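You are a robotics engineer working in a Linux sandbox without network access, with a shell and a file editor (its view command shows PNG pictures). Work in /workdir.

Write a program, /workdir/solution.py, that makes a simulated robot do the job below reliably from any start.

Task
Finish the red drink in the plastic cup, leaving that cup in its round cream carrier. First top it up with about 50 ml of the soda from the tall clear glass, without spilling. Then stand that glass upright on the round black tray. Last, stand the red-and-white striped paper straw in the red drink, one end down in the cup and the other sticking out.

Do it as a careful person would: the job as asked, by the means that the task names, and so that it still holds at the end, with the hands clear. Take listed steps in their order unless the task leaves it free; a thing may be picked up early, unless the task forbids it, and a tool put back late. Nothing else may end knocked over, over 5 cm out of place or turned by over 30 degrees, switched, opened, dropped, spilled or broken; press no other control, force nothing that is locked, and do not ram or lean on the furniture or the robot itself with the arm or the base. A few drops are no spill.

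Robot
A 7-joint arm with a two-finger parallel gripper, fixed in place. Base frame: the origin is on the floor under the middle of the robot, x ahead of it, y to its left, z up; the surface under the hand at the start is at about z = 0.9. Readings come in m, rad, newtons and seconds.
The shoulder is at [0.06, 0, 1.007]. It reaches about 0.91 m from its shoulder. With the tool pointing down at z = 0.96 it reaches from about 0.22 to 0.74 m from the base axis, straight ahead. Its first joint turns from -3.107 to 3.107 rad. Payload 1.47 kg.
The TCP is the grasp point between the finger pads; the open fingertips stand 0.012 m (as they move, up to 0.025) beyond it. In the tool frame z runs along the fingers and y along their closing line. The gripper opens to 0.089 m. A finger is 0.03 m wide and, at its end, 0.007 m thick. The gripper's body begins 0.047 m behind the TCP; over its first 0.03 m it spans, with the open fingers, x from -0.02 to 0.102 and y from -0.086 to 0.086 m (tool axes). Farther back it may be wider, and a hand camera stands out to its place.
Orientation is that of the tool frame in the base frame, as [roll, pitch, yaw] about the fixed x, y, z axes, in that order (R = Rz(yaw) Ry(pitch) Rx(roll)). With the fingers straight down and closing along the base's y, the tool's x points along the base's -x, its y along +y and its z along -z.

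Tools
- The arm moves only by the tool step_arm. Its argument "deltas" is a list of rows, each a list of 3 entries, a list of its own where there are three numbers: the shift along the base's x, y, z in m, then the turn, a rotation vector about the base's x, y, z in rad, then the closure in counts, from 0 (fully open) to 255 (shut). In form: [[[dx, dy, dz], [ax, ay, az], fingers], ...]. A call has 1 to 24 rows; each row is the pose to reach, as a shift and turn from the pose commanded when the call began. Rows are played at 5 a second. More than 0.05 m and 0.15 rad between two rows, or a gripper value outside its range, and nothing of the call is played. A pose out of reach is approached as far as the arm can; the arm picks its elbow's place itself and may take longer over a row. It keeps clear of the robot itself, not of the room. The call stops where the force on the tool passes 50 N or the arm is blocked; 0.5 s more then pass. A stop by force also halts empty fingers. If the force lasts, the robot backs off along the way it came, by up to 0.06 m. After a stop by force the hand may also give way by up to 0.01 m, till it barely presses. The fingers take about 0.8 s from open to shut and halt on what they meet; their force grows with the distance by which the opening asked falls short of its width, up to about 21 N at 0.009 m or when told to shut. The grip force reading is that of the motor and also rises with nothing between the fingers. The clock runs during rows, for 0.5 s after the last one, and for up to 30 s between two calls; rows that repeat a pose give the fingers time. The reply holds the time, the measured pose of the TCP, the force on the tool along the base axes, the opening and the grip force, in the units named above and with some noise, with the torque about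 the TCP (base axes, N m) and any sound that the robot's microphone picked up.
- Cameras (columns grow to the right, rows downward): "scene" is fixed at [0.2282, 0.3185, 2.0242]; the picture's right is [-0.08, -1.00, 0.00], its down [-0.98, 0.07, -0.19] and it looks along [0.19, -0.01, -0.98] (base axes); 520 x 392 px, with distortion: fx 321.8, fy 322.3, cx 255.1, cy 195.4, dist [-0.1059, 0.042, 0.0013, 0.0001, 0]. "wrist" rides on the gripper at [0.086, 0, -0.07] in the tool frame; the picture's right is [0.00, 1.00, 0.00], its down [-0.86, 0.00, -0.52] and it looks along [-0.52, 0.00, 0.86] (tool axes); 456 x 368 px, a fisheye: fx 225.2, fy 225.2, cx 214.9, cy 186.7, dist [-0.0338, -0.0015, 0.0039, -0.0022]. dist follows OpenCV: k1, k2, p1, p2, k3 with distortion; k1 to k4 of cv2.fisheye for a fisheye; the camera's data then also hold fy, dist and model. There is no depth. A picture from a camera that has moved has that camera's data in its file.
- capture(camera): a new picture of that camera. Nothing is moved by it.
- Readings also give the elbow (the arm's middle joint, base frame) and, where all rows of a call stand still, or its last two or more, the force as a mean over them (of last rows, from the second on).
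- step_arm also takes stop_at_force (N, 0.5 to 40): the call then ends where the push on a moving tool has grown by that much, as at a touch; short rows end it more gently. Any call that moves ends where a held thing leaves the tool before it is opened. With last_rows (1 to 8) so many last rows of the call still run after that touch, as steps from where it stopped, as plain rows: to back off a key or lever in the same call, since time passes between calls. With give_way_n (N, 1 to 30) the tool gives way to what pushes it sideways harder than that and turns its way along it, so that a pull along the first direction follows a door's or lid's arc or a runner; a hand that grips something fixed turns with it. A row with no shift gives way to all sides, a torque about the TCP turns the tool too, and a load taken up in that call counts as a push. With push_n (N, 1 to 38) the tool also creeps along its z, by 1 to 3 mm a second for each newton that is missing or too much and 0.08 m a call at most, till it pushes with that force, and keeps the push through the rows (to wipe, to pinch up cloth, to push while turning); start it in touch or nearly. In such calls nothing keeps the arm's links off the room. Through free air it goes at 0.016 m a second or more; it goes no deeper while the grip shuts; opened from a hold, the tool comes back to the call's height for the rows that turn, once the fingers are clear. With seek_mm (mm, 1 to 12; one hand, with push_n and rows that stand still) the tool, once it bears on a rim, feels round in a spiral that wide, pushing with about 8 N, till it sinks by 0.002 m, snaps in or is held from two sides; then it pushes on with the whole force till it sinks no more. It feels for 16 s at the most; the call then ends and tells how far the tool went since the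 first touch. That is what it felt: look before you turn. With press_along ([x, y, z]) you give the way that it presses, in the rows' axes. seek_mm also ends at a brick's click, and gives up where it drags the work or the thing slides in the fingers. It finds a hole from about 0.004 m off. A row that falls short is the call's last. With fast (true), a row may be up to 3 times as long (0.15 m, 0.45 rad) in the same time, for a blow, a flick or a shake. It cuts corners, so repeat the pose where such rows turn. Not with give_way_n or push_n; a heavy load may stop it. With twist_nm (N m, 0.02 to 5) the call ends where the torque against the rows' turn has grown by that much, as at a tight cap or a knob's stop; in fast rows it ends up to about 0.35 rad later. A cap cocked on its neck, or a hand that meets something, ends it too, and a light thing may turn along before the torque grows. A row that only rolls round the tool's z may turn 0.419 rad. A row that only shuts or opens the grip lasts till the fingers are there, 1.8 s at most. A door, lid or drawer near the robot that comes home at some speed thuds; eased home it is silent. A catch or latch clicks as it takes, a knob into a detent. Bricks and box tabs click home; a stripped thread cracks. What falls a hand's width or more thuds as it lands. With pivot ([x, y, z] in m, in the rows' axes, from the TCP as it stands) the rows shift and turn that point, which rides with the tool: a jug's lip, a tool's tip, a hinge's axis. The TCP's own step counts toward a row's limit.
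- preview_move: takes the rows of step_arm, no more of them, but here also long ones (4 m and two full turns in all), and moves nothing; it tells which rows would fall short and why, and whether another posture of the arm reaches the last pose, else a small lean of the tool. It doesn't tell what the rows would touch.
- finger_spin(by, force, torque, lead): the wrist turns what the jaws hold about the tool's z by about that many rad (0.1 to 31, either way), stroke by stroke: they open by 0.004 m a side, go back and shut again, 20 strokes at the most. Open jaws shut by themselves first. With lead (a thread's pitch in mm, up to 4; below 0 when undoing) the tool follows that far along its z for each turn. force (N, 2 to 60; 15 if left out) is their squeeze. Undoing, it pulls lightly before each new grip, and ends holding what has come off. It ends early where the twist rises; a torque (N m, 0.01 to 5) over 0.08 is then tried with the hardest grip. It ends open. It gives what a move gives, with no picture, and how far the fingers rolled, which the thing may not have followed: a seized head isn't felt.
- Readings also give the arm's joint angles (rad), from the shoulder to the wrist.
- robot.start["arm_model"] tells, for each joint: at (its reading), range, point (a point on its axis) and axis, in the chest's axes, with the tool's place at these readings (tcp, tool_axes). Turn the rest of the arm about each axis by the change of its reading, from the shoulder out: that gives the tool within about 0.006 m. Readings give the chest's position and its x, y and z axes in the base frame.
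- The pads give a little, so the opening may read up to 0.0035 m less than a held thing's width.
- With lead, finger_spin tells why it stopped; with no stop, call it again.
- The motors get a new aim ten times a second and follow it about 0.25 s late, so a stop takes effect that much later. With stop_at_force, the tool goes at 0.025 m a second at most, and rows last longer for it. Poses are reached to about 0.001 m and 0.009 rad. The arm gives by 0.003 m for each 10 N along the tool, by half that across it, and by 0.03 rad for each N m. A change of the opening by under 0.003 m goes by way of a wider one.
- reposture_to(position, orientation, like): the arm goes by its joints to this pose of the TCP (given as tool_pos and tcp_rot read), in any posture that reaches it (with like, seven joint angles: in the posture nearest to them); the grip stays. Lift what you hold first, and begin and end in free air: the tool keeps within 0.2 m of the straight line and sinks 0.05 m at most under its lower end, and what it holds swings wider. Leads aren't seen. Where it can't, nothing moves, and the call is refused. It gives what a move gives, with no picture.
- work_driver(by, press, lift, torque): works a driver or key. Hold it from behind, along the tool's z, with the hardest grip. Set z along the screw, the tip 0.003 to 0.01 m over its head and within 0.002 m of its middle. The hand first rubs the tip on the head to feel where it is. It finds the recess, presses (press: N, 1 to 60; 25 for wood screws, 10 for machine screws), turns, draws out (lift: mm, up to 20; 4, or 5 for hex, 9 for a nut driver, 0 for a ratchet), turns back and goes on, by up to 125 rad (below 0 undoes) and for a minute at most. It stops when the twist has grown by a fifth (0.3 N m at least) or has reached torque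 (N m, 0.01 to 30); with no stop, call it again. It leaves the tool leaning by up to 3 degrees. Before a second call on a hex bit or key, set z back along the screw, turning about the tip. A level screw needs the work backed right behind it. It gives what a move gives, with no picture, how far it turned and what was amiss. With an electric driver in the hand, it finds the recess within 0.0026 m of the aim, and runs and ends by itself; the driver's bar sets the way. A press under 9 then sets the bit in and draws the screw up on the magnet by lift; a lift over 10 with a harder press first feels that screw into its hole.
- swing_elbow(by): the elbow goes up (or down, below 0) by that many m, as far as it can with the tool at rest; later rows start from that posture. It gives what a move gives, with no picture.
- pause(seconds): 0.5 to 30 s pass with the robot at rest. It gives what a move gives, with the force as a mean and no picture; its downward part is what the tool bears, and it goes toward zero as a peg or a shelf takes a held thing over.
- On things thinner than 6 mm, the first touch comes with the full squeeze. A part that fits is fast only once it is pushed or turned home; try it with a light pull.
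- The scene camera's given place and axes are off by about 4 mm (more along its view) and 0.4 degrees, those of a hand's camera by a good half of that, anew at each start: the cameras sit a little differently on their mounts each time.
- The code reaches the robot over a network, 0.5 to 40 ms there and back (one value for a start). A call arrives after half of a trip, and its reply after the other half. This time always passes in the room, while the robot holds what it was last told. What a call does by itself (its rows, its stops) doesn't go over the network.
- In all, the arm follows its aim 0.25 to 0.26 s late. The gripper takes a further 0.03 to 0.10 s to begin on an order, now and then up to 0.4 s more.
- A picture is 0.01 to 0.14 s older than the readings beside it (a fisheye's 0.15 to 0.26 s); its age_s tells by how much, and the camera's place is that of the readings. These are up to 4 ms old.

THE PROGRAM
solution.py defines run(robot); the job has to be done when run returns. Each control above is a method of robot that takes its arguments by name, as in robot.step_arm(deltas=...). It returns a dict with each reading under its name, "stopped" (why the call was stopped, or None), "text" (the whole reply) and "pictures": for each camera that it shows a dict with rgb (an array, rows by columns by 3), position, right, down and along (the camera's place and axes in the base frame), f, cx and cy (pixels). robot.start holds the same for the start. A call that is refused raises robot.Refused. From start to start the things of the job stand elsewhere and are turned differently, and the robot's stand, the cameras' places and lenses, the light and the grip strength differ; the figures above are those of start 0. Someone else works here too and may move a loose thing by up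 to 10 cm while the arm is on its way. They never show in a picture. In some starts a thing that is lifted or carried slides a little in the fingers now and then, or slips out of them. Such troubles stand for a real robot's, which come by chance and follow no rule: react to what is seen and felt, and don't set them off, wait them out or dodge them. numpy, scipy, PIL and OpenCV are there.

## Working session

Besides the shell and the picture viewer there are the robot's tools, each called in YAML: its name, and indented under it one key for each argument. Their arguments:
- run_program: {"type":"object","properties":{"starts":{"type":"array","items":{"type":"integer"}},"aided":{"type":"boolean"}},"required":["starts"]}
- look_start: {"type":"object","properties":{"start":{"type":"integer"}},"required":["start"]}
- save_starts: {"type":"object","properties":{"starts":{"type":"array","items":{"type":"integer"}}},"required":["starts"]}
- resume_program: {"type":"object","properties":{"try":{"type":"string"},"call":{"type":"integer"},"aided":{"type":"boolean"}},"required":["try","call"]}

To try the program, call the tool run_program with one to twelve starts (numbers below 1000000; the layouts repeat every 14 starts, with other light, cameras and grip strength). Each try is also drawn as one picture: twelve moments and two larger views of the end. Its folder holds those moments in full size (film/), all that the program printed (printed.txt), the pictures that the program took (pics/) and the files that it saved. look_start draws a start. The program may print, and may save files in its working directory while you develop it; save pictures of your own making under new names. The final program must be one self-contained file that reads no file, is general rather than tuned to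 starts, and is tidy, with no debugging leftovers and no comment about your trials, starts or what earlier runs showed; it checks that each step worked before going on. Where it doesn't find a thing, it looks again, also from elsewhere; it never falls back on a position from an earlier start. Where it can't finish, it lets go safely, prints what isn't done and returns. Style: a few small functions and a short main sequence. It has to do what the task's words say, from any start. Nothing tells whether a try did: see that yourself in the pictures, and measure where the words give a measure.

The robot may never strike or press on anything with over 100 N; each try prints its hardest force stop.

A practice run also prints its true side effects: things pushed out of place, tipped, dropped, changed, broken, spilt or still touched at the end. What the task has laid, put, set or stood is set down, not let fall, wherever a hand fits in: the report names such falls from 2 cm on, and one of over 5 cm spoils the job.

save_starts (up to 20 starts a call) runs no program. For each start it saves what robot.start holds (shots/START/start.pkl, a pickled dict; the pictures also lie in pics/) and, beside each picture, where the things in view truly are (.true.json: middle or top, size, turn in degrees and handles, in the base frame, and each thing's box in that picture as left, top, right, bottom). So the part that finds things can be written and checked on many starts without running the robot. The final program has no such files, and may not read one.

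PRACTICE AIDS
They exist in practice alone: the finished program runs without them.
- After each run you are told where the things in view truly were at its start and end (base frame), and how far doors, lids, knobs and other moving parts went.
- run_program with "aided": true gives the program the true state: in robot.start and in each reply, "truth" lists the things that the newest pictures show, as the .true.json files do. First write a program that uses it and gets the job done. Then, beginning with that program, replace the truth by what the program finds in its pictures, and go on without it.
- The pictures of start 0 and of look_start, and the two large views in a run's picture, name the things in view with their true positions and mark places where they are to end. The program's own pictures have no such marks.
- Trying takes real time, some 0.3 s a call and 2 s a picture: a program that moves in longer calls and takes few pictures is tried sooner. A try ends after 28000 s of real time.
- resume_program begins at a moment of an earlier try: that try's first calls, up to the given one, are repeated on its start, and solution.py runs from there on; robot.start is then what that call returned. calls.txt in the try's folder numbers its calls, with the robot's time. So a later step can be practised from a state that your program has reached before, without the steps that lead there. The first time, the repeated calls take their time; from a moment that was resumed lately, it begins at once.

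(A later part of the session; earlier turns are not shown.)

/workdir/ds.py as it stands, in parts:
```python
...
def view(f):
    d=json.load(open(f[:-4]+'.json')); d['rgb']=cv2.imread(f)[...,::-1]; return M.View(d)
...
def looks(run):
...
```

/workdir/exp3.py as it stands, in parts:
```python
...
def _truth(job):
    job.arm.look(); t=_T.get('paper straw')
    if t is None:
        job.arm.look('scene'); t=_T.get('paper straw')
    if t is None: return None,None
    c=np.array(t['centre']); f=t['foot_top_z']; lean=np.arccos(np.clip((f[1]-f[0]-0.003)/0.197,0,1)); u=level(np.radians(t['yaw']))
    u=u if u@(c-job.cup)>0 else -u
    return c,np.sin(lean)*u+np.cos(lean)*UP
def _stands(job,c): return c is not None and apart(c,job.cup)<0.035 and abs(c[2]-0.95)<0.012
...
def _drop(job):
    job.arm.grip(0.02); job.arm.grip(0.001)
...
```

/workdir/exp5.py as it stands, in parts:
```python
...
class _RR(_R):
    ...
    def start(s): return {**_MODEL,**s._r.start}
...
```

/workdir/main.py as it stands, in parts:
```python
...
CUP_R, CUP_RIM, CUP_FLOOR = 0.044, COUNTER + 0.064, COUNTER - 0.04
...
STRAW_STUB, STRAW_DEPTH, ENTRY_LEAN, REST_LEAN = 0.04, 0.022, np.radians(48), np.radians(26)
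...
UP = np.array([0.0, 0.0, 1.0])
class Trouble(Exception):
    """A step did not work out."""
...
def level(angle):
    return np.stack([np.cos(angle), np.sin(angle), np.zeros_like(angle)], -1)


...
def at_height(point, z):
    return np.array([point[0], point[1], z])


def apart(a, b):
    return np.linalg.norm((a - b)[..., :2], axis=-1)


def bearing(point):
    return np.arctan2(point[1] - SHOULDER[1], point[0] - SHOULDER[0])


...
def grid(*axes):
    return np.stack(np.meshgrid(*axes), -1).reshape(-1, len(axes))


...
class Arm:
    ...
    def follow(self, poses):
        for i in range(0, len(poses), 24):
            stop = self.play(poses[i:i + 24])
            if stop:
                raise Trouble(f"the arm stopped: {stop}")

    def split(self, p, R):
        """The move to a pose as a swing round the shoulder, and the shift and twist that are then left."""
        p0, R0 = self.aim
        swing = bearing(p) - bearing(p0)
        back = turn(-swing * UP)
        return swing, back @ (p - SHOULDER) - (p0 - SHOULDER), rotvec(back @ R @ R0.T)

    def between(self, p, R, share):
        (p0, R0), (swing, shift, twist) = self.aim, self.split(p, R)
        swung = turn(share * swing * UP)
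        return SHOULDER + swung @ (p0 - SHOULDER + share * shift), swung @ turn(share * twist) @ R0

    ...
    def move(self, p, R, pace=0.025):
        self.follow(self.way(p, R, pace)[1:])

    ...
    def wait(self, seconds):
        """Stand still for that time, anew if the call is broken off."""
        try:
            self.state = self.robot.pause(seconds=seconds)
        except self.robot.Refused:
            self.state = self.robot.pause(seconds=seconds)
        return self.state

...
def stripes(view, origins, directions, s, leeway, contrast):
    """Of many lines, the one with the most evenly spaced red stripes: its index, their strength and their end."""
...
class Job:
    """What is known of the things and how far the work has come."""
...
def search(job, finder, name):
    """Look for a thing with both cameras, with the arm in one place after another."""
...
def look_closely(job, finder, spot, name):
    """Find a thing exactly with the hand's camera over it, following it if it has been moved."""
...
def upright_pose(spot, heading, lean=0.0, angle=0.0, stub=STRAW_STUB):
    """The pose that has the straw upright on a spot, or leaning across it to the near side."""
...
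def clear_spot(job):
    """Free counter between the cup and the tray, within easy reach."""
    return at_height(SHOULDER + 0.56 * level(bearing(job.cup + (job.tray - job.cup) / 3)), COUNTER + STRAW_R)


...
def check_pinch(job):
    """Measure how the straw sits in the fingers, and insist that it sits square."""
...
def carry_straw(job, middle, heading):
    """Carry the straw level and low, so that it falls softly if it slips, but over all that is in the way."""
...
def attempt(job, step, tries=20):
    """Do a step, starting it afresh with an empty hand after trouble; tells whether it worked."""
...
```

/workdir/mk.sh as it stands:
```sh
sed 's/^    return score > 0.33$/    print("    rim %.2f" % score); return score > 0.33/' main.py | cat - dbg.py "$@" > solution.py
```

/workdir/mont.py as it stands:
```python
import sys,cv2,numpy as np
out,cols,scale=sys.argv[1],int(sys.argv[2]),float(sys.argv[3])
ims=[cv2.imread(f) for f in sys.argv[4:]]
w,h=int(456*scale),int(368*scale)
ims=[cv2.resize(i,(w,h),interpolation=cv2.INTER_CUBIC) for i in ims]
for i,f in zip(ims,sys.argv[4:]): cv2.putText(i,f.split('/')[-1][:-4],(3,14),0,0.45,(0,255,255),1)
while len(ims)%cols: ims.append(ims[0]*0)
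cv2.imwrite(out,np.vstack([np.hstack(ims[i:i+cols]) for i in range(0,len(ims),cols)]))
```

View /tmp/m.png

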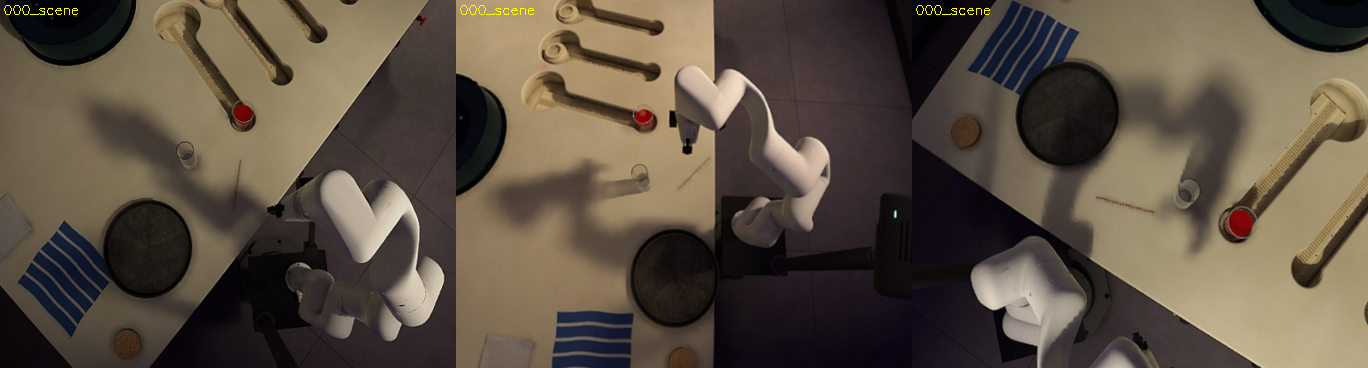

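```bash
cd /workdir; cat > exp10.py <<'E'

# ======== experiment: forced drops on the slanted approach; full pour only in layouts 2 and 11
_D=dict(n=0,rng=None)
_bs=bring_straw
def bring_straw(job,heading):
    if _D['n']<=0: return _bs(job,heading)
    arm=job.arm; rng=_D['rng']; spot=clear_spot(job); h1=heading+bearing(spot)-bearing(job.cup)
    carry_straw(job,spot,h1); check_pinch(job)
    arm.move(*upright_pose(at_height(spot,CUP_RIM+0.02),h1,ENTRY_LEAN,*job.pinch),pace=0.02); check_pinch(job)
    t=rng.uniform(0.45,1.5); goal=upright_pose(at_height(job.cup,CUP_RIM+0.02),heading,ENTRY_LEAN,*job.pinch)
    arm.move(*arm.between(*goal,min(t,1)),pace=0.02)
    if t>1.05:
        check_pinch(job)
        arm.follow([upright_pose(at_height(job.cup,z),heading,lean,*job.pinch) for z,lean in np.linspace([CUP_RIM+0.02,ENTRY_LEAN],[CUP_RIM-0.025,0],20)[:int(20*(t-1))]])
    _D['n']-=1; _drop(job); arm.wait(2); c,d=_truth(job); print('forced','%.2f'%t,'->',None if c is None else c-job.cup,d)
    raise Trouble('exp: dropped')
def _run(robot):
    job=Job(robot); arm=job.arm; _D['rng']=np.random.default_rng(int(robot.start['tool_pos'][0]*1e4)+5)
    attempt(job,survey)
    full=job.glass is not None and min(apart(job.glass,np.array(g)) for g in ([0.419,0.393,0],[0.666,0.385,0]))<0.02
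    if full: print('top',attempt(job,top_up,4))
    else: job.cup=look_closely(job,find_cup,job.cup,'cup'); _D['n']=4
    ok=attempt(job,glass_to_tray,4); print('tray',ok)
    if not ok: return
    ok=attempt(job,straw_to_cup,14); c,d=_truth(job); print('T%.0f result'%arm.state['time'],ok,'truly',_stands(job,c),c,d)
E
./mk.sh exp3.py exp10.py; python -c "import solution"
```

```text
(no output)
```

run_program:
  starts: [114,123,116,0,1,3,5,6,7,10,12,13]
  aided: true

```text
start 114: the program ran to its end; ended at 1185 s after 382 calls; force stops 0; side effects: none; picture: runs/026_start114/film.png
truly, at the start (base frame, m): tall glass middle [0.419, 0.393, 0.975], turned 8.0 degrees; red cup middle [0.674, 0.168, 0.911], turned -44.0 degrees; tray top [0.268, 0.659, 0.905], turned 32.0 degrees; paper straw middle [0.253, 0.344, 0.903], turned -46.0 degrees
truly, at the end (base frame, m): tall glass middle [0.27, 0.657, 0.98], turned 20.0 degrees; red cup middle [0.674, 0.168, 0.911], turned -44.0 degrees; tray top [0.268, 0.659, 0.905], turned 32.0 degrees; paper straw middle [0.647, 0.17, 0.948], turned -174.0 degrees; lane one cup carrier middle [0.672, 0.169, 0.836], slid to 0.587 (shut 0.0, open 0.587)
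truly, parts that move: lane one cup carrier slides from 0 (shut) to 587 (open) mm: 587 at the start, 587 to 587 on the way, 587 at the end
about 45 ml of soda poured
top True
glass_to_tray: the glass has slid too far in the fingers
tray True
straw_to_cup: the arm stopped: stopped in row 14: the held thing left the tool; the commanded pose is now the measured one
straw_to_cup: the arm stopped: stopped in row 7: the held thing left the tool; the commanded pose is now the measured one
straw_to_cup: the straw is not in the fingers
T1185 result True truly True [0.647 0.17  0.948] [-0.494 -0.052  0.868]

start 123: the program ran to its end; ended at 971 s after 222 calls; force stops 0; side effects: none; picture: runs/026_start123/film.png
truly, at the start (base frame, m): tall glass middle [0.666, 0.385, 0.975], turned 16.0 degrees; red cup middle [0.708, 0.134, 0.911], turned 157.0 degrees; tray top [0.136, 0.447, 0.904], turned 130.0 degrees; paper straw middle [0.327, 0.198, 0.903], turned 95.0 degrees; round tray middle [0.136, 0.447, 0.912], turned 130.0 degrees
truly, at the end (base frame, m): tall glass middle [0.14, 0.453, 0.979], turned 76.0 degrees; red cup middle [0.708, 0.134, 0.911], turned 157.0 degrees; tray top [0.136, 0.447, 0.904], turned 130.0 degrees; paper straw middle [0.681, 0.135, 0.948], turned -178.0 degrees; lane one cup carrier middle [0.708, 0.134, 0.836], slid to 0.587 (shut 0.0, open 0.587)
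truly, parts that move: lane one cup carrier slides from 0 (shut) to 587 (open) mm: 587 at the start, 587 to 587 on the way, 587 at the end
about 48 ml of soda poured
top True
tray True
T971 result True truly True [0.681 0.135 0.948] [-0.514 -0.018  0.858]

start 116: the program ran to its end; ended at 953 s after 662 calls; force stops 0; side effects: none; picture: runs/026_start116/film.png
truly, at the start (base frame, m): tall glass middle [0.45, -0.096, 0.975], turned 94.0 degrees; red cup middle [0.545, -0.408, 0.911], turned -89.0 degrees; tray top [0.502, 0.219, 0.904], turned -83.0 degrees; paper straw middle [0.325, -0.093, 0.903], turned -128.0 degrees
truly, at the end (base frame, m): tall glass middle [0.502, 0.209, 0.979], turned 129.0 degrees; red cup middle [0.545, -0.408, 0.911], turned -89.0 degrees; paper straw middle [0.544, -0.188, 0.903], turned -38.0 degrees; lane one cup carrier middle [0.545, -0.406, 0.836], slid to 0.587 (shut 0.0, open 0.587)
truly, parts that move: lane one cup carrier slides from 0 (shut) to 587 (open) mm: 587 at the start, 587 to 587 on the way, 587 at the end
glass_to_tray: the glass has slid too far in the fingers
glass_to_tray: the glass has slid too far in the fingers
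tray True
straw_to_cup: the arm stopped: stopped in row 2: the held thing left the tool; the commanded pose is now the measured one
straw_to_cup: the arm stopped: stopped in row 4: the held thing left the tool; the commanded pose is now the measured one
straw_to_cup: the straw has been moved
forced 0.68 -> [0.002 0.166 0.903] [-0.225  0.974  0.025]
straw_to_cup: exp: dropped
straw_to_cup: the arm stopped: stopped in row 1: the held thing left the tool; the commanded pose is now the measured one
straw_to_cup: the arm stopped: stopped in row 16: the held thing left the tool; the commanded pose is now the measured one
straw_to_cup: the arm stopped: stopped in row 9: the held thing left the tool; the commanded pose is now the measured one
straw_to_cup: the arm stopped: stopped in row 16: the held thing left the tool; the commanded pose is now the measured one
straw_to_cup: the arm stopped: stopped in row 13: the held thing left the tool; the commanded pose is now the measured one
straw_to_cup: the straw is not in the fingers
straw_to_cup: the arm stopped: stopped in row 16: the held thing left the tool; the commanded pose is now the measured one
straw_to_cup: the arm stopped: stopped in row 17: the held thing left the tool; the commanded pose is now the measured one
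straw_to_cup: the arm stopped: stopped in row 2: the held thing left the tool; the commanded pose is now the measured one
straw_to_cup: the arm stopped: stopped in row 7: the held thing left the tool; the commanded pose is now the measured one
T954 result False truly False [ 0.544 -0.188  0.903] [-0.788  0.615  0.025]

start 0: the program ran to its end; ended at 784 s after 505 calls; force stops 0; side effects: none; picture: runs/026_start0/film.png
truly, at the start (base frame, m): tall glass middle [0.546, 0.437, 0.975], turned -32.0 degrees; red cup middle [0.709, 0.204, 0.911], turned -44.0 degrees; tray top [0.235, 0.618, 0.905], turned 147.0 degrees; paper straw middle [0.443, 0.25, 0.903], turned 166.0 degrees
truly, at the end (base frame, m): tall glass middle [0.229, 0.617, 0.979], turned -3.0 degrees; red cup middle [0.709, 0.204, 0.911], turned -44.0 degrees; tray top [0.234, 0.619, 0.904], turned 147.0 degrees; paper straw middle [0.682, 0.201, 0.947], turned -173.0 degrees; lane one cup carrier middle [0.708, 0.205, 0.836], slid to 0.587 (shut 0.0, open 0.587)
truly, parts that move: lane one cup carrier slides from 0 (shut) to 587 (open) mm: 587 at the start, 587 to 587 on the way, 587 at the end
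tray True
forced 0.59 -> [-0.17   0.094  0.903] [-0.966  0.259  0.025]
straw_to_cup: exp: dropped
straw_to_cup: the arm stopped: stopped in row 9: the held thing left the tool; the commanded pose is now the measured one
straw_to_cup: the arm stopped: stopped in row 13: the held thing left the tool; the commanded pose is now the measured one
forced 0.49 -> [-0.193  0.112  0.903] [-0.961  0.276  0.025]
straw_to_cup: exp: dropped
forced 1.05 -> [-0.087  0.074  0.903] [-0.992  0.122  0.025]
straw_to_cup: exp: dropped
forced 0.81 -> [-0.099  0.058  0.939] [-0.832  0.388  0.396]
straw_to_cup: exp: dropped
straw_to_cup: the straw does not sit square in the fingers
straw_to_cup: the straw is not in the fingers
straw_to_cup: the arm stopped: stopped in row 15: the held thing left the tool; the commanded pose is now the measured one
T784 result True truly True [0.682 0.201 0.947] [-0.518 -0.064  0.853]

start 1: the program ran to its end; ended at 958 s after 623 calls; force stops 0; side effects: none; picture: runs/026_start1/film.png
truly, at the start (base frame, m): tall glass middle [0.585, 0.463, 0.975], turned -157.0 degrees; red cup middle [0.709, 0.204, 0.911], turned -44.0 degrees; tray top [0.355, 0.666, 0.904], turned -47.0 degrees; paper straw middle [0.241, 0.356, 0.903], turned -27.0 degrees
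truly, at the end (base frame, m): tall glass middle [0.352, 0.669, 0.979], turned -136.0 degrees; red cup middle [0.709, 0.204, 0.911], turned -44.0 degrees; tray top [0.355, 0.666, 0.904], turned -47.0 degrees; paper straw middle [0.682, 0.2, 0.947], turned -173.0 degrees; lane one cup carrier middle [0.708, 0.205, 0.836], slid to 0.587 (shut 0.0, open 0.587)
truly, parts that move: lane one cup carrier slides from 0 (shut) to 587 (open) mm: 587 at the start, 587 to 587 on the way, 587 at the end
tray True
forced 0.50 -> [-0.169  0.099  0.903] [-0.956  0.292  0.025]
straw_to_cup: exp: dropped
straw_to_cup: the arm stopped: stopped in row 11: the held thing left the tool; the commanded pose is now the measured one
straw_to_cup: the arm stopped: stopped in row 3: the held thing left the tool; the commanded pose is now the measured one
forced 0.79 -> [-0.105  0.061  0.938] [-0.847  0.377  0.376]
straw_to_cup: exp: dropped
straw_to_cup: the straw does not sit square in the fingers
forced 0.54 -> [-0.178  0.104  0.903] [-0.945  0.325  0.025]
straw_to_cup: exp: dropped
forced 1.12 -> [-0.088  0.053  0.941] [-0.754  0.508  0.416]
straw_to_cup: exp: dropped
straw_to_cup: the straw does not sit square in the fingers
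straw_to_cup: the straw is not in the fingers
straw_to_cup: the arm stopped: stopped in row 16: the held thing left the tool; the commanded pose is now the measured one
straw_to_cup: the arm stopped: stopped in row 2: the held thing left the tool; the commanded pose is now the measured one
straw_to_cup: the arm stopped: stopped in row 16: the held thing left the tool; the commanded pose is now the measured one
T958 result True truly True [0.682 0.2   0.947] [-0.51  -0.063  0.858]

start 3: the program ran to its end; ended at 321 s after 212 calls; force stops 0; side effects: none; picture: runs/026_start3/film.png
truly, at the start (base frame, m): tall glass middle [0.711, 0.459, 0.975], turned -79.0 degrees; red cup middle [0.709, 0.133, 0.911], turned -44.0 degrees; tray top [0.255, 0.582, 0.905], turned 37.0 degrees; paper straw middle [0.502, 0.248, 0.903], turned 128.0 degrees
truly, at the end (base frame, m): tall glass middle [0.252, 0.579, 0.98], turned -42.0 degrees; red cup middle [0.709, 0.133, 0.911], turned -44.0 degrees; tray top [0.255, 0.582, 0.905], turned 37.0 degrees; paper straw middle [0.667, 0.161, 0.974], turned -29.0 degrees; lane one cup carrier middle [0.708, 0.134, 0.836], slid to 0.587 (shut 0.0, open 0.587)
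truly, parts that move: lane one cup carrier slides from 0 (shut) to 587 (open) mm: 587 at the start, 587 to 587 on the way, 587 at the end
tray True
forced 0.82 -> [-0.085  0.07   0.939] [-0.805  0.446  0.391]
straw_to_cup: exp: dropped
straw_to_cup: the straw does not sit square in the fingers
forced 1.28 -> [-0.039  0.029  0.974] [-0.737  0.409  0.538]
straw_to_cup: exp: dropped
T321 result True truly False [0.667 0.161 0.974] [-0.737  0.409  0.538]

start 5: the program ran to its end; ended at 309 s after 205 calls; force stops 0; side effects: none; picture: runs/026_start5/film.png
truly, at the start (base frame, m): tall glass middle [0.525, -0.122, 0.975], turned 9.0 degrees; red cup middle [0.545, -0.408, 0.911], turned -89.0 degrees; tray top [0.379, 0.229, 0.904], turned -93.0 degrees; paper straw middle [0.311, -0.178, 0.903], turned 46.0 degrees
truly, at the end (base frame, m): tall glass middle [0.376, 0.231, 0.979], turned 60.0 degrees; red cup middle [0.545, -0.408, 0.911], turned -89.0 degrees; tray top [0.379, 0.229, 0.904], turned -93.0 degrees; paper straw middle [0.541, -0.361, 0.973], turned 102.0 degrees; lane one cup carrier middle [0.545, -0.406, 0.836], slid to 0.587 (shut 0.0, open 0.587)
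truly, parts that move: lane one cup carrier slides from 0 (shut) to 587 (open) mm: 587 at the start, 587 to 587 on the way, 587 at the end; lane one key slides from 0 (shut) to 4 (open) mm: -0 at the start, -0 to -0 on the way, -0 at the end
tray True
forced 0.88 -> [-0.004  0.087  0.946] [-0.108  0.883  0.457]
straw_to_cup: exp: dropped
straw_to_cup: the straw does not sit square in the fingers
forced 1.27 -> [-0.005  0.046  0.973] [-0.162  0.76   0.629]
straw_to_cup: exp: dropped
T309 result True truly False [ 0.541 -0.361  0.973] [-0.162  0.76   0.629]

start 6: the program ran to its end; ended at 167 s after 116 calls; force stops 0; side effects: none; picture: runs/026_start6/film.png
truly, at the start (base frame, m): tall glass middle [0.729, 0.415, 0.975], turned 23.0 degrees; red cup middle [0.744, 0.098, 0.911], turned -44.0 degrees; tray top [0.447, 0.498, 0.904], turned -44.0 degrees; paper straw middle [0.345, 0.129, 0.903], turned 125.0 degrees
truly, at the end (base frame, m): tall glass middle [0.437, 0.506, 0.979], turned 45.0 degrees; red cup middle [0.744, 0.098, 0.911], turned -44.0 degrees; tray top [0.447, 0.498, 0.904], turned -44.0 degrees; paper straw middle [0.719, 0.105, 0.947], turned -17.0 degrees; lane one cup carrier middle [0.743, 0.099, 0.836], slid to 0.587 (shut 0.0, open 0.587)
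truly, parts that move: lane one cup carrier slides from 0 (shut) to 587 (open) mm: 587 at the start, 587 to 587 on the way, 587 at the end
tray True
forced 1.39 -> [-0.023  0.006  0.947] [-0.483  0.148  0.863]
straw_to_cup: exp: dropped
T167 result True truly True [0.719 0.105 0.947] [-0.483  0.148  0.863]

start 7: the program ran to its end; ended at 852 s after 576 calls; force stops 0; side effects: none; picture: runs/026_start7/film.png
truly, at the start (base frame, m): tall glass middle [0.595, 0.217, 0.975], turned 1.0 degrees; red cup middle [0.744, 0.098, 0.911], turned -44.0 degrees; tray top [0.295, 0.575, 0.905], turned 49.0 degrees; paper straw middle [0.41, 0.243, 0.903], turned -29.0 degrees
truly, at the end (base frame, m): tall glass middle [0.289, 0.569, 0.979], turned 46.0 degrees; red cup middle [0.745, 0.097, 0.911], turned -44.0 degrees; tray top [0.295, 0.575, 0.904], turned 49.0 degrees; paper straw middle [0.719, 0.104, 0.948], turned -11.0 degrees; lane one cup carrier middle [0.743, 0.099, 0.836], slid to 0.587 (shut 0.0, open 0.587)
truly, parts that move: lane one cup carrier slides from 0 (shut) to 587 (open) mm: 587 at the start, 587 to 587 on the way, 587 at the end
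tray True
straw_to_cup: the arm stopped: stopped in row 16: the held thing left the tool; the commanded pose is now the measured one
straw_to_cup: the arm stopped: stopped in row 7: the held thing left the tool; the commanded pose is now the measured one
forced 0.76 -> [-0.099  0.093  0.903] [-0.798  0.602  0.025]
straw_to_cup: exp: dropped
straw_to_cup: the arm stopped: stopped in row 12: the held thing left the tool; the commanded pose is now the measured one
forced 0.67 -> [-0.132  0.118  0.903] [-0.829  0.559  0.025]
straw_to_cup: exp: dropped
straw_to_cup: the arm stopped: stopped in row 2: the held thing left the tool; the commanded pose is now the measured one
straw_to_cup: the arm stopped: stopped in row 16: the held thing left the tool; the commanded pose is now the measured one
forced 0.45 -> [-0.172  0.146  0.903] [-0.857  0.515  0.025]
straw_to_cup: exp: dropped
straw_to_cup: the arm stopped: stopped in row 15: the held thing left the tool; the commanded pose is now the measured one
forced 0.63 -> [-0.138  0.126  0.903] [-0.829  0.559  0.025]
straw_to_cup: exp: dropped
straw_to_cup: the straw is not in the fingers
T852 result True truly True [0.719 0.104 0.948] [-0.504  0.098  0.858]

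start 10: the program ran to its end; ended at 600 s after 398 calls; force stops 0; side effects: none; picture: runs/026_start10/film.png
truly, at the start (base frame, m): tall glass middle [0.411, -0.268, 0.975], turned 163.0 degrees; red cup middle [0.545, -0.458, 0.911], turned -89.0 degrees; tray top [0.675, 0.162, 0.905], turned 160.0 degrees; paper straw middle [0.292, -0.11, 0.903], turned 59.0 degrees
truly, at the end (base frame, m): tall glass middle [0.681, 0.163, 0.979], turned -141.0 degrees; red cup middle [0.545, -0.458, 0.911], turned -89.0 degrees; tray top [0.675, 0.162, 0.904], turned 160.0 degrees; paper straw middle [0.543, -0.417, 0.969], turned 97.0 degrees; lane one cup carrier middle [0.545, -0.456, 0.836], slid to 0.587 (shut 0.0, open 0.587)
truly, parts that move: lane one cup carrier slides from 0 (shut) to 587 (open) mm: 587 at the start, 587 to 587 on the way, 587 at the end
tray True
straw_to_cup: the straw has been moved
straw_to_cup: the arm stopped: stopped in row 15: the held thing left the tool; the commanded pose is now the measured one
forced 0.90 -> [0.006 0.089 0.945] [-0.016  0.892  0.452]
straw_to_cup: exp: dropped
straw_to_cup: the straw does not sit square in the fingers
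straw_to_cup: the arm stopped: stopped in row 7: the held thing left the tool; the commanded pose is now the measured one
straw_to_cup: the arm stopped: stopped in row 16: the held thing left the tool; the commanded pose is now the measured one
forced 0.56 -> [0.003 0.192 0.903] [-0.242  0.97   0.025]
straw_to_cup: exp: dropped
forced 1.31 -> [-0.002  0.041  0.969] [-0.086  0.698  0.711]
straw_to_cup: exp: dropped
T600 result True truly False [ 0.543 -0.417  0.969] [-0.086  0.698  0.711]

start 12: the program ran to its end; ended at 462 s after 304 calls; force stops 0; side effects: none; picture: runs/026_start12/film.png
truly, at the start (base frame, m): tall glass middle [0.428, 0.255, 0.975], turned -88.0 degrees; red cup middle [0.709, 0.133, 0.911], turned -44.0 degrees; tray top [0.259, 0.687, 0.905], turned 51.0 degrees; paper straw middle [0.461, 0.177, 0.903], turned -132.0 degrees
truly, at the end (base frame, m): tall glass middle [0.261, 0.692, 0.98], turned -50.0 degrees; red cup middle [0.709, 0.133, 0.911], turned -44.0 degrees; tray top [0.259, 0.687, 0.905], turned 51.0 degrees; paper straw middle [0.683, 0.134, 0.948], turned -179.0 degrees; lane one cup carrier middle [0.708, 0.134, 0.836], slid to 0.587 (shut 0.0, open 0.587)
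truly, parts that move: lane one cup carrier slides from 0 (shut) to 587 (open) mm: 587 at the start, 587 to 587 on the way, 587 at the end
tray True
forced 0.62 -> [-0.153  0.117  0.903] [-0.939  0.342  0.025]
straw_to_cup: exp: dropped
forced 0.56 -> [-0.16   0.132  0.903] [-0.92   0.391  0.025]
straw_to_cup: exp: dropped
forced 0.55 -> [-0.166  0.134  0.903] [-0.92   0.391  0.025]
straw_to_cup: exp: dropped
forced 0.57 -> [-0.158  0.122  0.903] [-0.945  0.325  0.025]
straw_to_cup: exp: dropped
T462 result True truly True [0.683 0.134 0.948] [-0.505 -0.009  0.863]

start 13: the program ran to its end; ended at 172 s after 118 calls; force stops 0; side effects: none; picture: runs/026_start13/film.png
truly, at the start (base frame, m): tall glass middle [0.538, 0.387, 0.975], turned -94.0 degrees; red cup middle [0.709, 0.133, 0.911], turned -44.0 degrees; tray top [0.146, 0.465, 0.904], turned 36.0 degrees; paper straw middle [0.389, 0.255, 0.903], turned 56.0 degrees; round tray middle [0.146, 0.465, 0.912], turned 36.0 degrees
truly, at the end (base frame, m): tall glass middle [0.148, 0.465, 0.979], turned -54.0 degrees; red cup middle [0.709, 0.133, 0.911], turned -44.0 degrees; tray top [0.146, 0.465, 0.904], turned 36.0 degrees; paper straw middle [0.7, 0.158, 0.947], turned 111.0 degrees; lane one cup carrier middle [0.708, 0.134, 0.836], slid to 0.587 (shut 0.0, open 0.587)
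truly, parts that move: lane one cup carrier slides from 0 (shut) to 587 (open) mm: 587 at the start, 587 to 587 on the way, 587 at the end
tray True
forced 1.37 -> [-0.007  0.026  0.947] [-0.184  0.48   0.858]
straw_to_cup: exp: dropped
T172 result True truly True [0.7   0.158 0.947] [-0.184  0.48   0.858]
```

```bash
cd /workdir; for s in 116 0 1 7 10 114; do echo == $s; grep -E "left the tool.* F " runs/026_start$s/log.txt | sed 's/the held thing left the tool; the commanded pose is now the measured one//' | cut -c1-170; done
```

```text
== 116
 !play 221.4 bring_straw/carry_straw stopped in row 2:  F [ 0.7 -1.2 -0.6] p [0.3626, -0.0449, 1.0193] w 0.0002
 !play 277.4 bring_straw/carry_straw stopped in row 4:  F [-0.5  0.5 -1. ] p [0.3744, -0.0405, 1.019] w 0.0
 !play 439.5 bring_straw/carry_straw stopped in row 1:  F [-0.8  0.4 -0.4] p [0.5381, -0.1831, 1.0186] w 0.0
 !play 498.2 straw_to_cup/bring_straw stopped in row 16:  F [ 0.4 -0.3 -1. ] p [0.5178, -0.1224, 1.0749] w 0.0001
 !play 555.9 bring_straw/carry_straw stopped in row 9:  F [-0.2  1.2  0.5] p [0.599, -0.1807, 1.02] w 0.0002
 !play 615.6 straw_to_cup/bring_straw stopped in row 16:  F [ 0.3  0.1 -0.2] p [0.5191, -0.1244, 1.073] w 0.0
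 !play 670.0 bring_straw/carry_straw stopped in row 13:  F [-0.1  0.5 -0.5] p [0.5852, -0.2054, 1.0196] w 0.0002
 !play 786.5 straw_to_cup/bring_straw stopped in row 16:  F [-0.1  0.4  0.2] p [0.5204, -0.1261, 1.0728] w 0.0001
 !play 842.7 bring_straw/carry_straw stopped in row 17:  F [-0.3 -0.5 -0.2] p [0.5875, -0.2059, 1.0185] w 0.0002
 !play 895.8 bring_straw/carry_straw stopped in row 2:  F [-0.2 -1.1 -0.5] p [0.5812, -0.2152, 1.0202] w 0.0
 !play 946.0 straw_to_cup/take_straw stopped in row 7:  F [-0.8  0.6  0.7] p [0.5919, -0.2239, 0.9648] w 0.0002
== 0
 !play 201.5 straw_to_cup/bring_straw stopped in row 9:  F [ 0.5 -0.8  0.8] p [0.4598, 0.3517, 1.0423] w 0.0
 !play 262.3 straw_to_cup/bring_straw stopped in row 13:  F [ 0.5 -0.2 -0.1] p [0.4285, 0.3307, 1.0606] w 0.0
 !play 676.6 bring_straw/bring_straw stopped in row 15:  F [-0.2 -0.5 -0.1] p [0.5098, 0.2915, 1.0741] w 0.0001
== 1
 !play 201.5 straw_to_cup/bring_straw stopped in row 11:  F [-0.4 -0.5  0.2] p [0.4471, 0.3338, 1.0562] w 0.0
 !play 257.1 bring_straw/carry_straw stopped in row 3:  F [ 1.  -0.3  0. ] p [0.5452, 0.2729, 1.0178] w 0.0001
 !play 731.1 bring_straw/bring_straw stopped in row 16:  F [ 0.2 -1.2 -1.1] p [0.5376, 0.2771, 1.073] w 0.0001
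 !play 784.1 bring_straw/carry_straw stopped in row 2:  F [-0.1 -0.6 -0.7] p [0.5797, 0.2935, 1.0187] w 0.0
 !play 850.3 bring_straw/bring_straw stopped in row 16:  F [ 0.  -0.1 -0.4] p [0.4175, 0.3177, 1.072] w 0.0
== 7
 !play 146.4 straw_to_cup/bring_straw stopped in row 16:  F [ 0.3 -0.2  0.2] p [0.4598, 0.2767, 1.0744] w 0.0001
 !play 196.0 straw_to_cup/take_straw stopped in row 7:  F [-0.6  0.7 -0.1] p [0.5619, 0.2377, 0.9652] w 0.0
 !play 332.2 straw_to_cup/bring_straw stopped in row 12:  F [-0.1 -1.3  1.2] p [0.4894, 0.285, 1.0571] w 0.0001
 !play 448.4 bring_straw/carry_straw stopped in row 2:  F [-0.1  0.5 -0.7] p [0.5648, 0.2517, 1.0182] w 0.0
 !play 507.6 straw_to_cup/bring_straw stopped in row 16:  F [ 0.2 -0.1  0.1] p [0.4596, 0.2731, 1.0738] w 0.0
 !play 633.6 bring_straw/carry_straw stopped in row 15:  F [-0.2  0.5 -0.3] p [0.5949, 0.2592, 1.0191] w 0.0
== 10
 !play 181.5 straw_to_cup/bring_straw stopped in row 15:  F [-0.8 -0.7 -0.2] p [0.5194, -0.1483, 1.0697] w 0.0
 !play 373.2 straw_to_cup/take_straw stopped in row 7:  F [-0.8  0.7 -0.7] p [0.619, -0.2164, 0.9659] w 0.0
 !play 432.9 straw_to_cup/bring_straw stopped in row 16:  F [0.8 0.7 1.2] p [0.5119, -0.1437, 1.0736] w 0.0
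== 114
 !play 981.5 bring_straw/bring_straw stopped in row 14:  F [ 0.5 -1.1 -0.6] p [0.4228, 0.3265, 1.0678] w 0.0
 !play 1030.0 straw_to_cup/take_straw stopped in row 7:  F [ 0.4 -0.2 -0.3] p [0.5271, 0.3378, 0.9654] w 0.0
```

```bash
cd /workdir; grep -E "look#.*(update|take_glass)|fit_rim|slid" runs/026_start114/log.txt | sed -E 's/ q\[[^]]*\]//; s/straw\[.*//' | cut -c1-150 | paste - - | head -60
```

```text
 look#10 18.1 take_glass/look_closely wrist p[0.4243, 0.3458, 1.1703] w0.0887 glass[0.419, 0.393, 0.975]t0 	 look#15 24.6 take_glass/glass_stands wrist p[0.4405, 0.2429, 1.041] w0.0887 glass[0.419, 0.393, 0.975]t0 
 look#18 26.9 take_glass/glass_stands wrist p[0.4364, 0.2741, 1.0286] w0.0887 glass[0.419, 0.393, 0.975]t0 	 look#21 29.1 take_glass/glass_stands wrist p[0.432, 0.3031, 1.0176] w0.0887 glass[0.419, 0.393, 0.975]t0 
 look#24 31.3 take_glass/glass_stands wrist p[0.4297, 0.3299, 1.0062] w0.0887 glass[0.419, 0.393, 0.975]t0 	 look#27 33.5 take_glass/glass_stands wrist p[0.4247, 0.3567, 0.996] w0.0887 glass[0.419, 0.393, 0.975]t0 
 look#31 38.5 top_up/take_glass wrist p[0.4211, 0.3928, 0.9812] w0.0621 glass[0.421, 0.394, 0.975]t0 	    fit_rim -> [-0.005 -0.001  0.006 -0.027] sc 0.28
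 look#34 41.3 take_glass/update wrist p[0.4213, 0.3926, 1.0163] w0.0621 glass[0.421, 0.393, 1.01]t0 	    fit_rim -> [-0.006 -0.002  0.006 -0.004] sc 0.29
 look#38 47.9 carry_glass/update wrist p[0.4789, 0.34, 1.0169] w0.0621 glass[0.479, 0.341, 1.011]t0 	    fit_rim -> [-0.006 -0.001  0.006 -0.018] sc 0.29
 look#41 53.1 carry_glass/update wrist p[0.5263, 0.2813, 1.0163] w0.0621 glass[0.527, 0.282, 1.01]t0 	    fit_rim -> [-0.006 -0.002  0.006 -0.011] sc 0.33
 look#44 58.6 carry_glass/update wrist p[0.5675, 0.2119, 1.0149] w0.0621 glass[0.568, 0.212, 1.005]t0 	    fit_rim -> [-0.007 -0.002  0.002 -0.033] sc 0.35
 look#51 183.2 check_hold/update wrist p[0.5693, 0.2167, 1.0191] w0.0621 glass[0.569, 0.217, 1.009]t0 	    fit_rim -> [-0.005 -0.001  0.006 -0.01 ] sc 0.34
 look#54 189.7 check_hold/update wrist p[0.6028, 0.2021, 1.0225] w0.0621 glass[0.596, 0.205, 1.017]t55 	    fit_rim -> [-0.005 -0.001  0.007 -0.02 ] sc 0.26
 look#59 204.2 check_hold/update wrist p[0.6019, 0.2025, 1.0345] w0.0612 glass[0.593, 0.207, 1.031]t70 	    fit_rim -> [-0.006  0.     0.007 -0.025] sc 0.20
 look#69 262.2 check_hold/update wrist p[0.6015, 0.2038, 1.0342] w0.0612 glass[0.593, 0.208, 1.031]t71 	    fit_rim -> [-0.004 -0.001  0.006 -0.027] sc 0.23
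 look#80 340.8 check_hold/update wrist p[0.6025, 0.2032, 1.0332] w0.0612 glass[0.594, 0.208, 1.03]t72 	    fit_rim -> [-0.006  0.     0.007 -0.023] sc 0.19
 look#90 398.6 check_hold/update wrist p[0.6027, 0.2033, 1.0316] w0.0612 glass[0.594, 0.208, 1.028]t73 	    fit_rim -> [-0.006  0.     0.007 -0.018] sc 0.18
 look#100 456.6 check_hold/update wrist p[0.6022, 0.203, 1.0309] w0.0612 glass[0.594, 0.208, 1.028]t74 	    fit_rim -> [-0.006 -0.     0.007 -0.026] sc 0.19
 look#107 583.1 check_hold/update wrist p[0.6022, 0.203, 1.0309] w0.0612 glass[0.594, 0.208, 1.028]t74 	    fit_rim -> [-0.006  0.     0.007 -0.026] sc 0.19
 look#111 595.8 check_hold/update wrist p[0.6015, 0.2022, 1.0309] w0.0612 glass[0.593, 0.207, 1.028]t75 	    fit_rim -> [-0.006 -0.     0.007 -0.025] sc 0.19
 look#115 608.5 check_hold/update wrist p[0.6024, 0.2023, 1.0301] w0.0612 glass[0.594, 0.207, 1.027]t76 	    fit_rim -> [ 0.    -0.006  0.    -0.137] sc 0.17
 look#120 624.9 check_hold/update wrist p[0.604, 0.189, 1.0262] w0.0612 glass[0.595, 0.193, 1.024]t77 	    fit_rim -> [-0.005 -0.006  0.006 -0.02 ] sc 0.14
 look#124 637.5 check_hold/update wrist p[0.6043, 0.188, 1.027] w0.0612 glass[0.595, 0.192, 1.025]t77 	    fit_rim -> [-0.004 -0.006  0.006 -0.032] sc 0.15
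 look#128 650.1 check_hold/update wrist p[0.6036, 0.1875, 1.0277] w0.0612 glass[0.595, 0.191, 1.026]t78 	    fit_rim -> [-0.004 -0.007  0.005 -0.043] sc 0.14
 look#137 760.7 top_up/update wrist p[0.5641, 0.2056, 1.0264] w0.0606 glass[0.564, 0.205, 1.016]t6 	    fit_rim -> [-0.003  0.005  0.004 -0.055] sc 0.18
 look#144 828.0 carry_glass/update wrist p[0.5529, 0.277, 1.0262] w0.0606 glass[0.553, 0.277, 1.016]t6 	    fit_rim -> [-0.004 -0.006  0.006 -0.039] sc 0.17
 look#147 833.0 carry_glass/update wrist p[0.5309, 0.3464, 1.026] w0.0606 glass[0.531, 0.346, 1.016]t6 	    fit_rim -> [-0.003  0.005  0.005 -0.042] sc 0.18
 look#150 838.2 carry_glass/update wrist p[0.4999, 0.4159, 1.0261] w0.0606 glass[0.5, 0.416, 1.016]t6 	    fit_rim -> [-0.005 -0.006  0.006 -0.029] sc 0.19
 look#153 842.8 carry_glass/update wrist p[0.4676, 0.4699, 1.0271] w0.0606 glass[0.467, 0.471, 1.012]t2 	    fit_rim -> [-0.009 -0.007 -0.001 -0.183] sc 0.20
glass_to_tray: the glass has slid too far in the fingers	 look#165 864.7 take_glass/look_closely wrist p[0.4755, 0.42, 1.1699] w0.0886 glass[0.472, 0.435, 0.975]t0 
 look#168 867.0 take_glass/look_closely wrist p[0.4807, 0.3895, 1.169] w0.0886 glass[0.472, 0.435, 0.975]t0 	 look#173 872.9 take_glass/glass_stands wrist p[0.4914, 0.2868, 1.0429] w0.0886 glass[0.472, 0.435, 0.975]t0 
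 look#176 875.0 take_glass/glass_stands wrist p[0.4875, 0.3169, 1.03] w0.0886 glass[0.472, 0.435, 0.975]t0 	 look#179 877.2 take_glass/glass_stands wrist p[0.4841, 0.3446, 1.0177] w0.0886 glass[0.472, 0.435, 0.975]t0 
 look#182 879.4 take_glass/glass_stands wrist p[0.4816, 0.3723, 1.0087] w0.0886 glass[0.472, 0.435, 0.975]t0 	 look#185 881.5 take_glass/glass_stands wrist p[0.4765, 0.4, 0.9969] w0.0886 glass[0.472, 0.435, 0.975]t0 
 look#189 886.0 glass_to_tray/take_glass wrist p[0.4727, 0.4351, 0.9824] w0.0612 glass[0.472, 0.435, 0.975]t0 	    fit_rim -> [-0.006 -0.002  0.004 -0.042] sc 0.25
 look#192 888.8 take_glass/update wrist p[0.4734, 0.4359, 1.0161] w0.0612 glass[0.473, 0.436, 1.009]t0 	    fit_rim -> [-0.006 -0.002  0.004 -0.017] sc 0.26
 look#198 896.5 carry_glass/update wrist p[0.4365, 0.4984, 1.0174] w0.0612 glass[0.436, 0.498, 1.01]t0 	    fit_rim -> [-0.007 -0.002  0.004 -0.016] sc 0.31
 look#201 899.0 carry_glass/update wrist p[0.436, 0.4974, 1.0252] w0.0612 glass[0.436, 0.497, 1.018]t0 	    fit_rim -> [-0.007 -0.002  0.004 -0.02 ] sc 0.32
 look#204 904.7 carry_glass/update wrist p[0.3883, 0.5567, 1.0254] w0.0608 glass[0.389, 0.557, 1.014]t2 	    fit_rim -> [-0.009 -0.001 -0.001 -0.062] sc 0.36
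 look#207 907.0 carry_glass/update wrist p[0.3883, 0.5566, 1.0302] w0.0608 glass[0.388, 0.557, 1.019]t2 	    fit_rim -> [-0.006 -0.002  0.005 -0.013] sc 0.35
 look#210 912.5 carry_glass/update wrist p[0.3327, 0.6089, 1.0299] w0.0608 glass[0.333, 0.609, 1.018]t1 	    fit_rim -> [-0.006 -0.001  0.005 -0.045] sc 0.36
 look#213 916.1 carry_glass/update wrist p[0.3028, 0.636, 1.0306] w0.0608 glass[0.303, 0.636, 1.019]t1 	    fit_rim -> [-0.006 -0.001  0.005 -0.034] sc 0.34
 look#216 919.8 carry_glass/update wrist p[0.2707, 0.6597, 1.0294] w0.0608 glass[0.271, 0.66, 1.018]t1 	    fit_rim -> [-0.006 -0.002  0.005 -0.011] sc 0.28
```

```bash
cd /workdir; cat > t32.py <<'E'
import glob,ds,numpy as np,main as M,re,subprocess
from main import *
fs=[]
for run in sorted(glob.glob('runs/026_*')):
    cup=None
    for L in ds.looks(run):
        n=''.join(L['next']); m=re.search(r'find_cup -> \[(.*?)\]',n)
        if m: cup=np.array([float(x) for x in m[1].split()])
        if 'straw_stands' in L['who']:
            v=ds.view(L['f']); t=re.search(r'straw\[(.*?)\]t(\d+)',L['line']); c=np.array(eval(t[1])) if t else np.zeros(3)
            places,turns,leans=grid(np.radians(np.arange(0,360,3)),np.radians(np.arange(-24,25,6)),np.radians(np.arange(18,67,4))).T
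            o=at_height(cup,CUP_RIM)+(CUP_R-0.008)*level(places); d=np.sin(leans)[:,None]*level(places+turns)+np.outer(np.cos(leans),UP)
            k,s,e=stripes(v,o,d,np.arange(0,0.072,0.001),0.1,0.05)
            if s>0.35 or apart(c,cup)<0.07:
                print(run[-3:],L['f'][-13:],'true r %.3f z %.3f dir %.0f'%(apart(c,cup),c[2],np.degrees(np.arctan2(*(c-cup)[1::-1]))%360),'| s %.2f place %.0f turn %.0f lean %.0f'%(s,*np.degrees([places[k],turns[k],leans[k]])))
                if apart(c,cup)<0.07: fs.append(L['f'])
subprocess.run(['python','mont.py','/tmp/m.png','4','0.9']+fs)
E
python t32.py
```

```text
rt0 553_wrist.png true r 0.029 z 0.947 dir 184 | s 0.62 place 189 turn -6 lean 34
rt1 675_wrist.png true r 0.027 z 0.947 dir 186 | s 0.62 place 186 turn -6 lean 34
t10 440_wrist.png true r 0.043 z 0.969 dir 93 | s 0.62 place 93 turn 6 lean 46
114 418_wrist.png true r 0.029 z 0.948 dir 184 | s 0.62 place 186 turn 0 lean 30
t12 342_wrist.png true r 0.022 z 0.948 dir 183 | s 0.62 place 183 turn -6 lean 30
123 256_wrist.png true r 0.027 z 0.948 dir 182 | s 0.62 place 183 turn 0 lean 30
t13 137_wrist.png true r 0.029 z 0.947 dir 104 | s 0.63 place 111 turn 0 lean 30
rt3 244_wrist.png true r 0.051 z 0.974 dir 142 | s 0.62 place 141 turn 12 lean 58
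rt5 236_wrist.png true r 0.047 z 0.973 dir 95 | s 0.63 place 96 turn 6 lean 50
rt6 135_wrist.png true r 0.025 z 0.947 dir 164 | s 0.63 place 171 turn -12 lean 34
rt7 626_wrist.png true r 0.029 z 0.948 dir 166 | s 0.62 place 168 turn 6 lean 30
```

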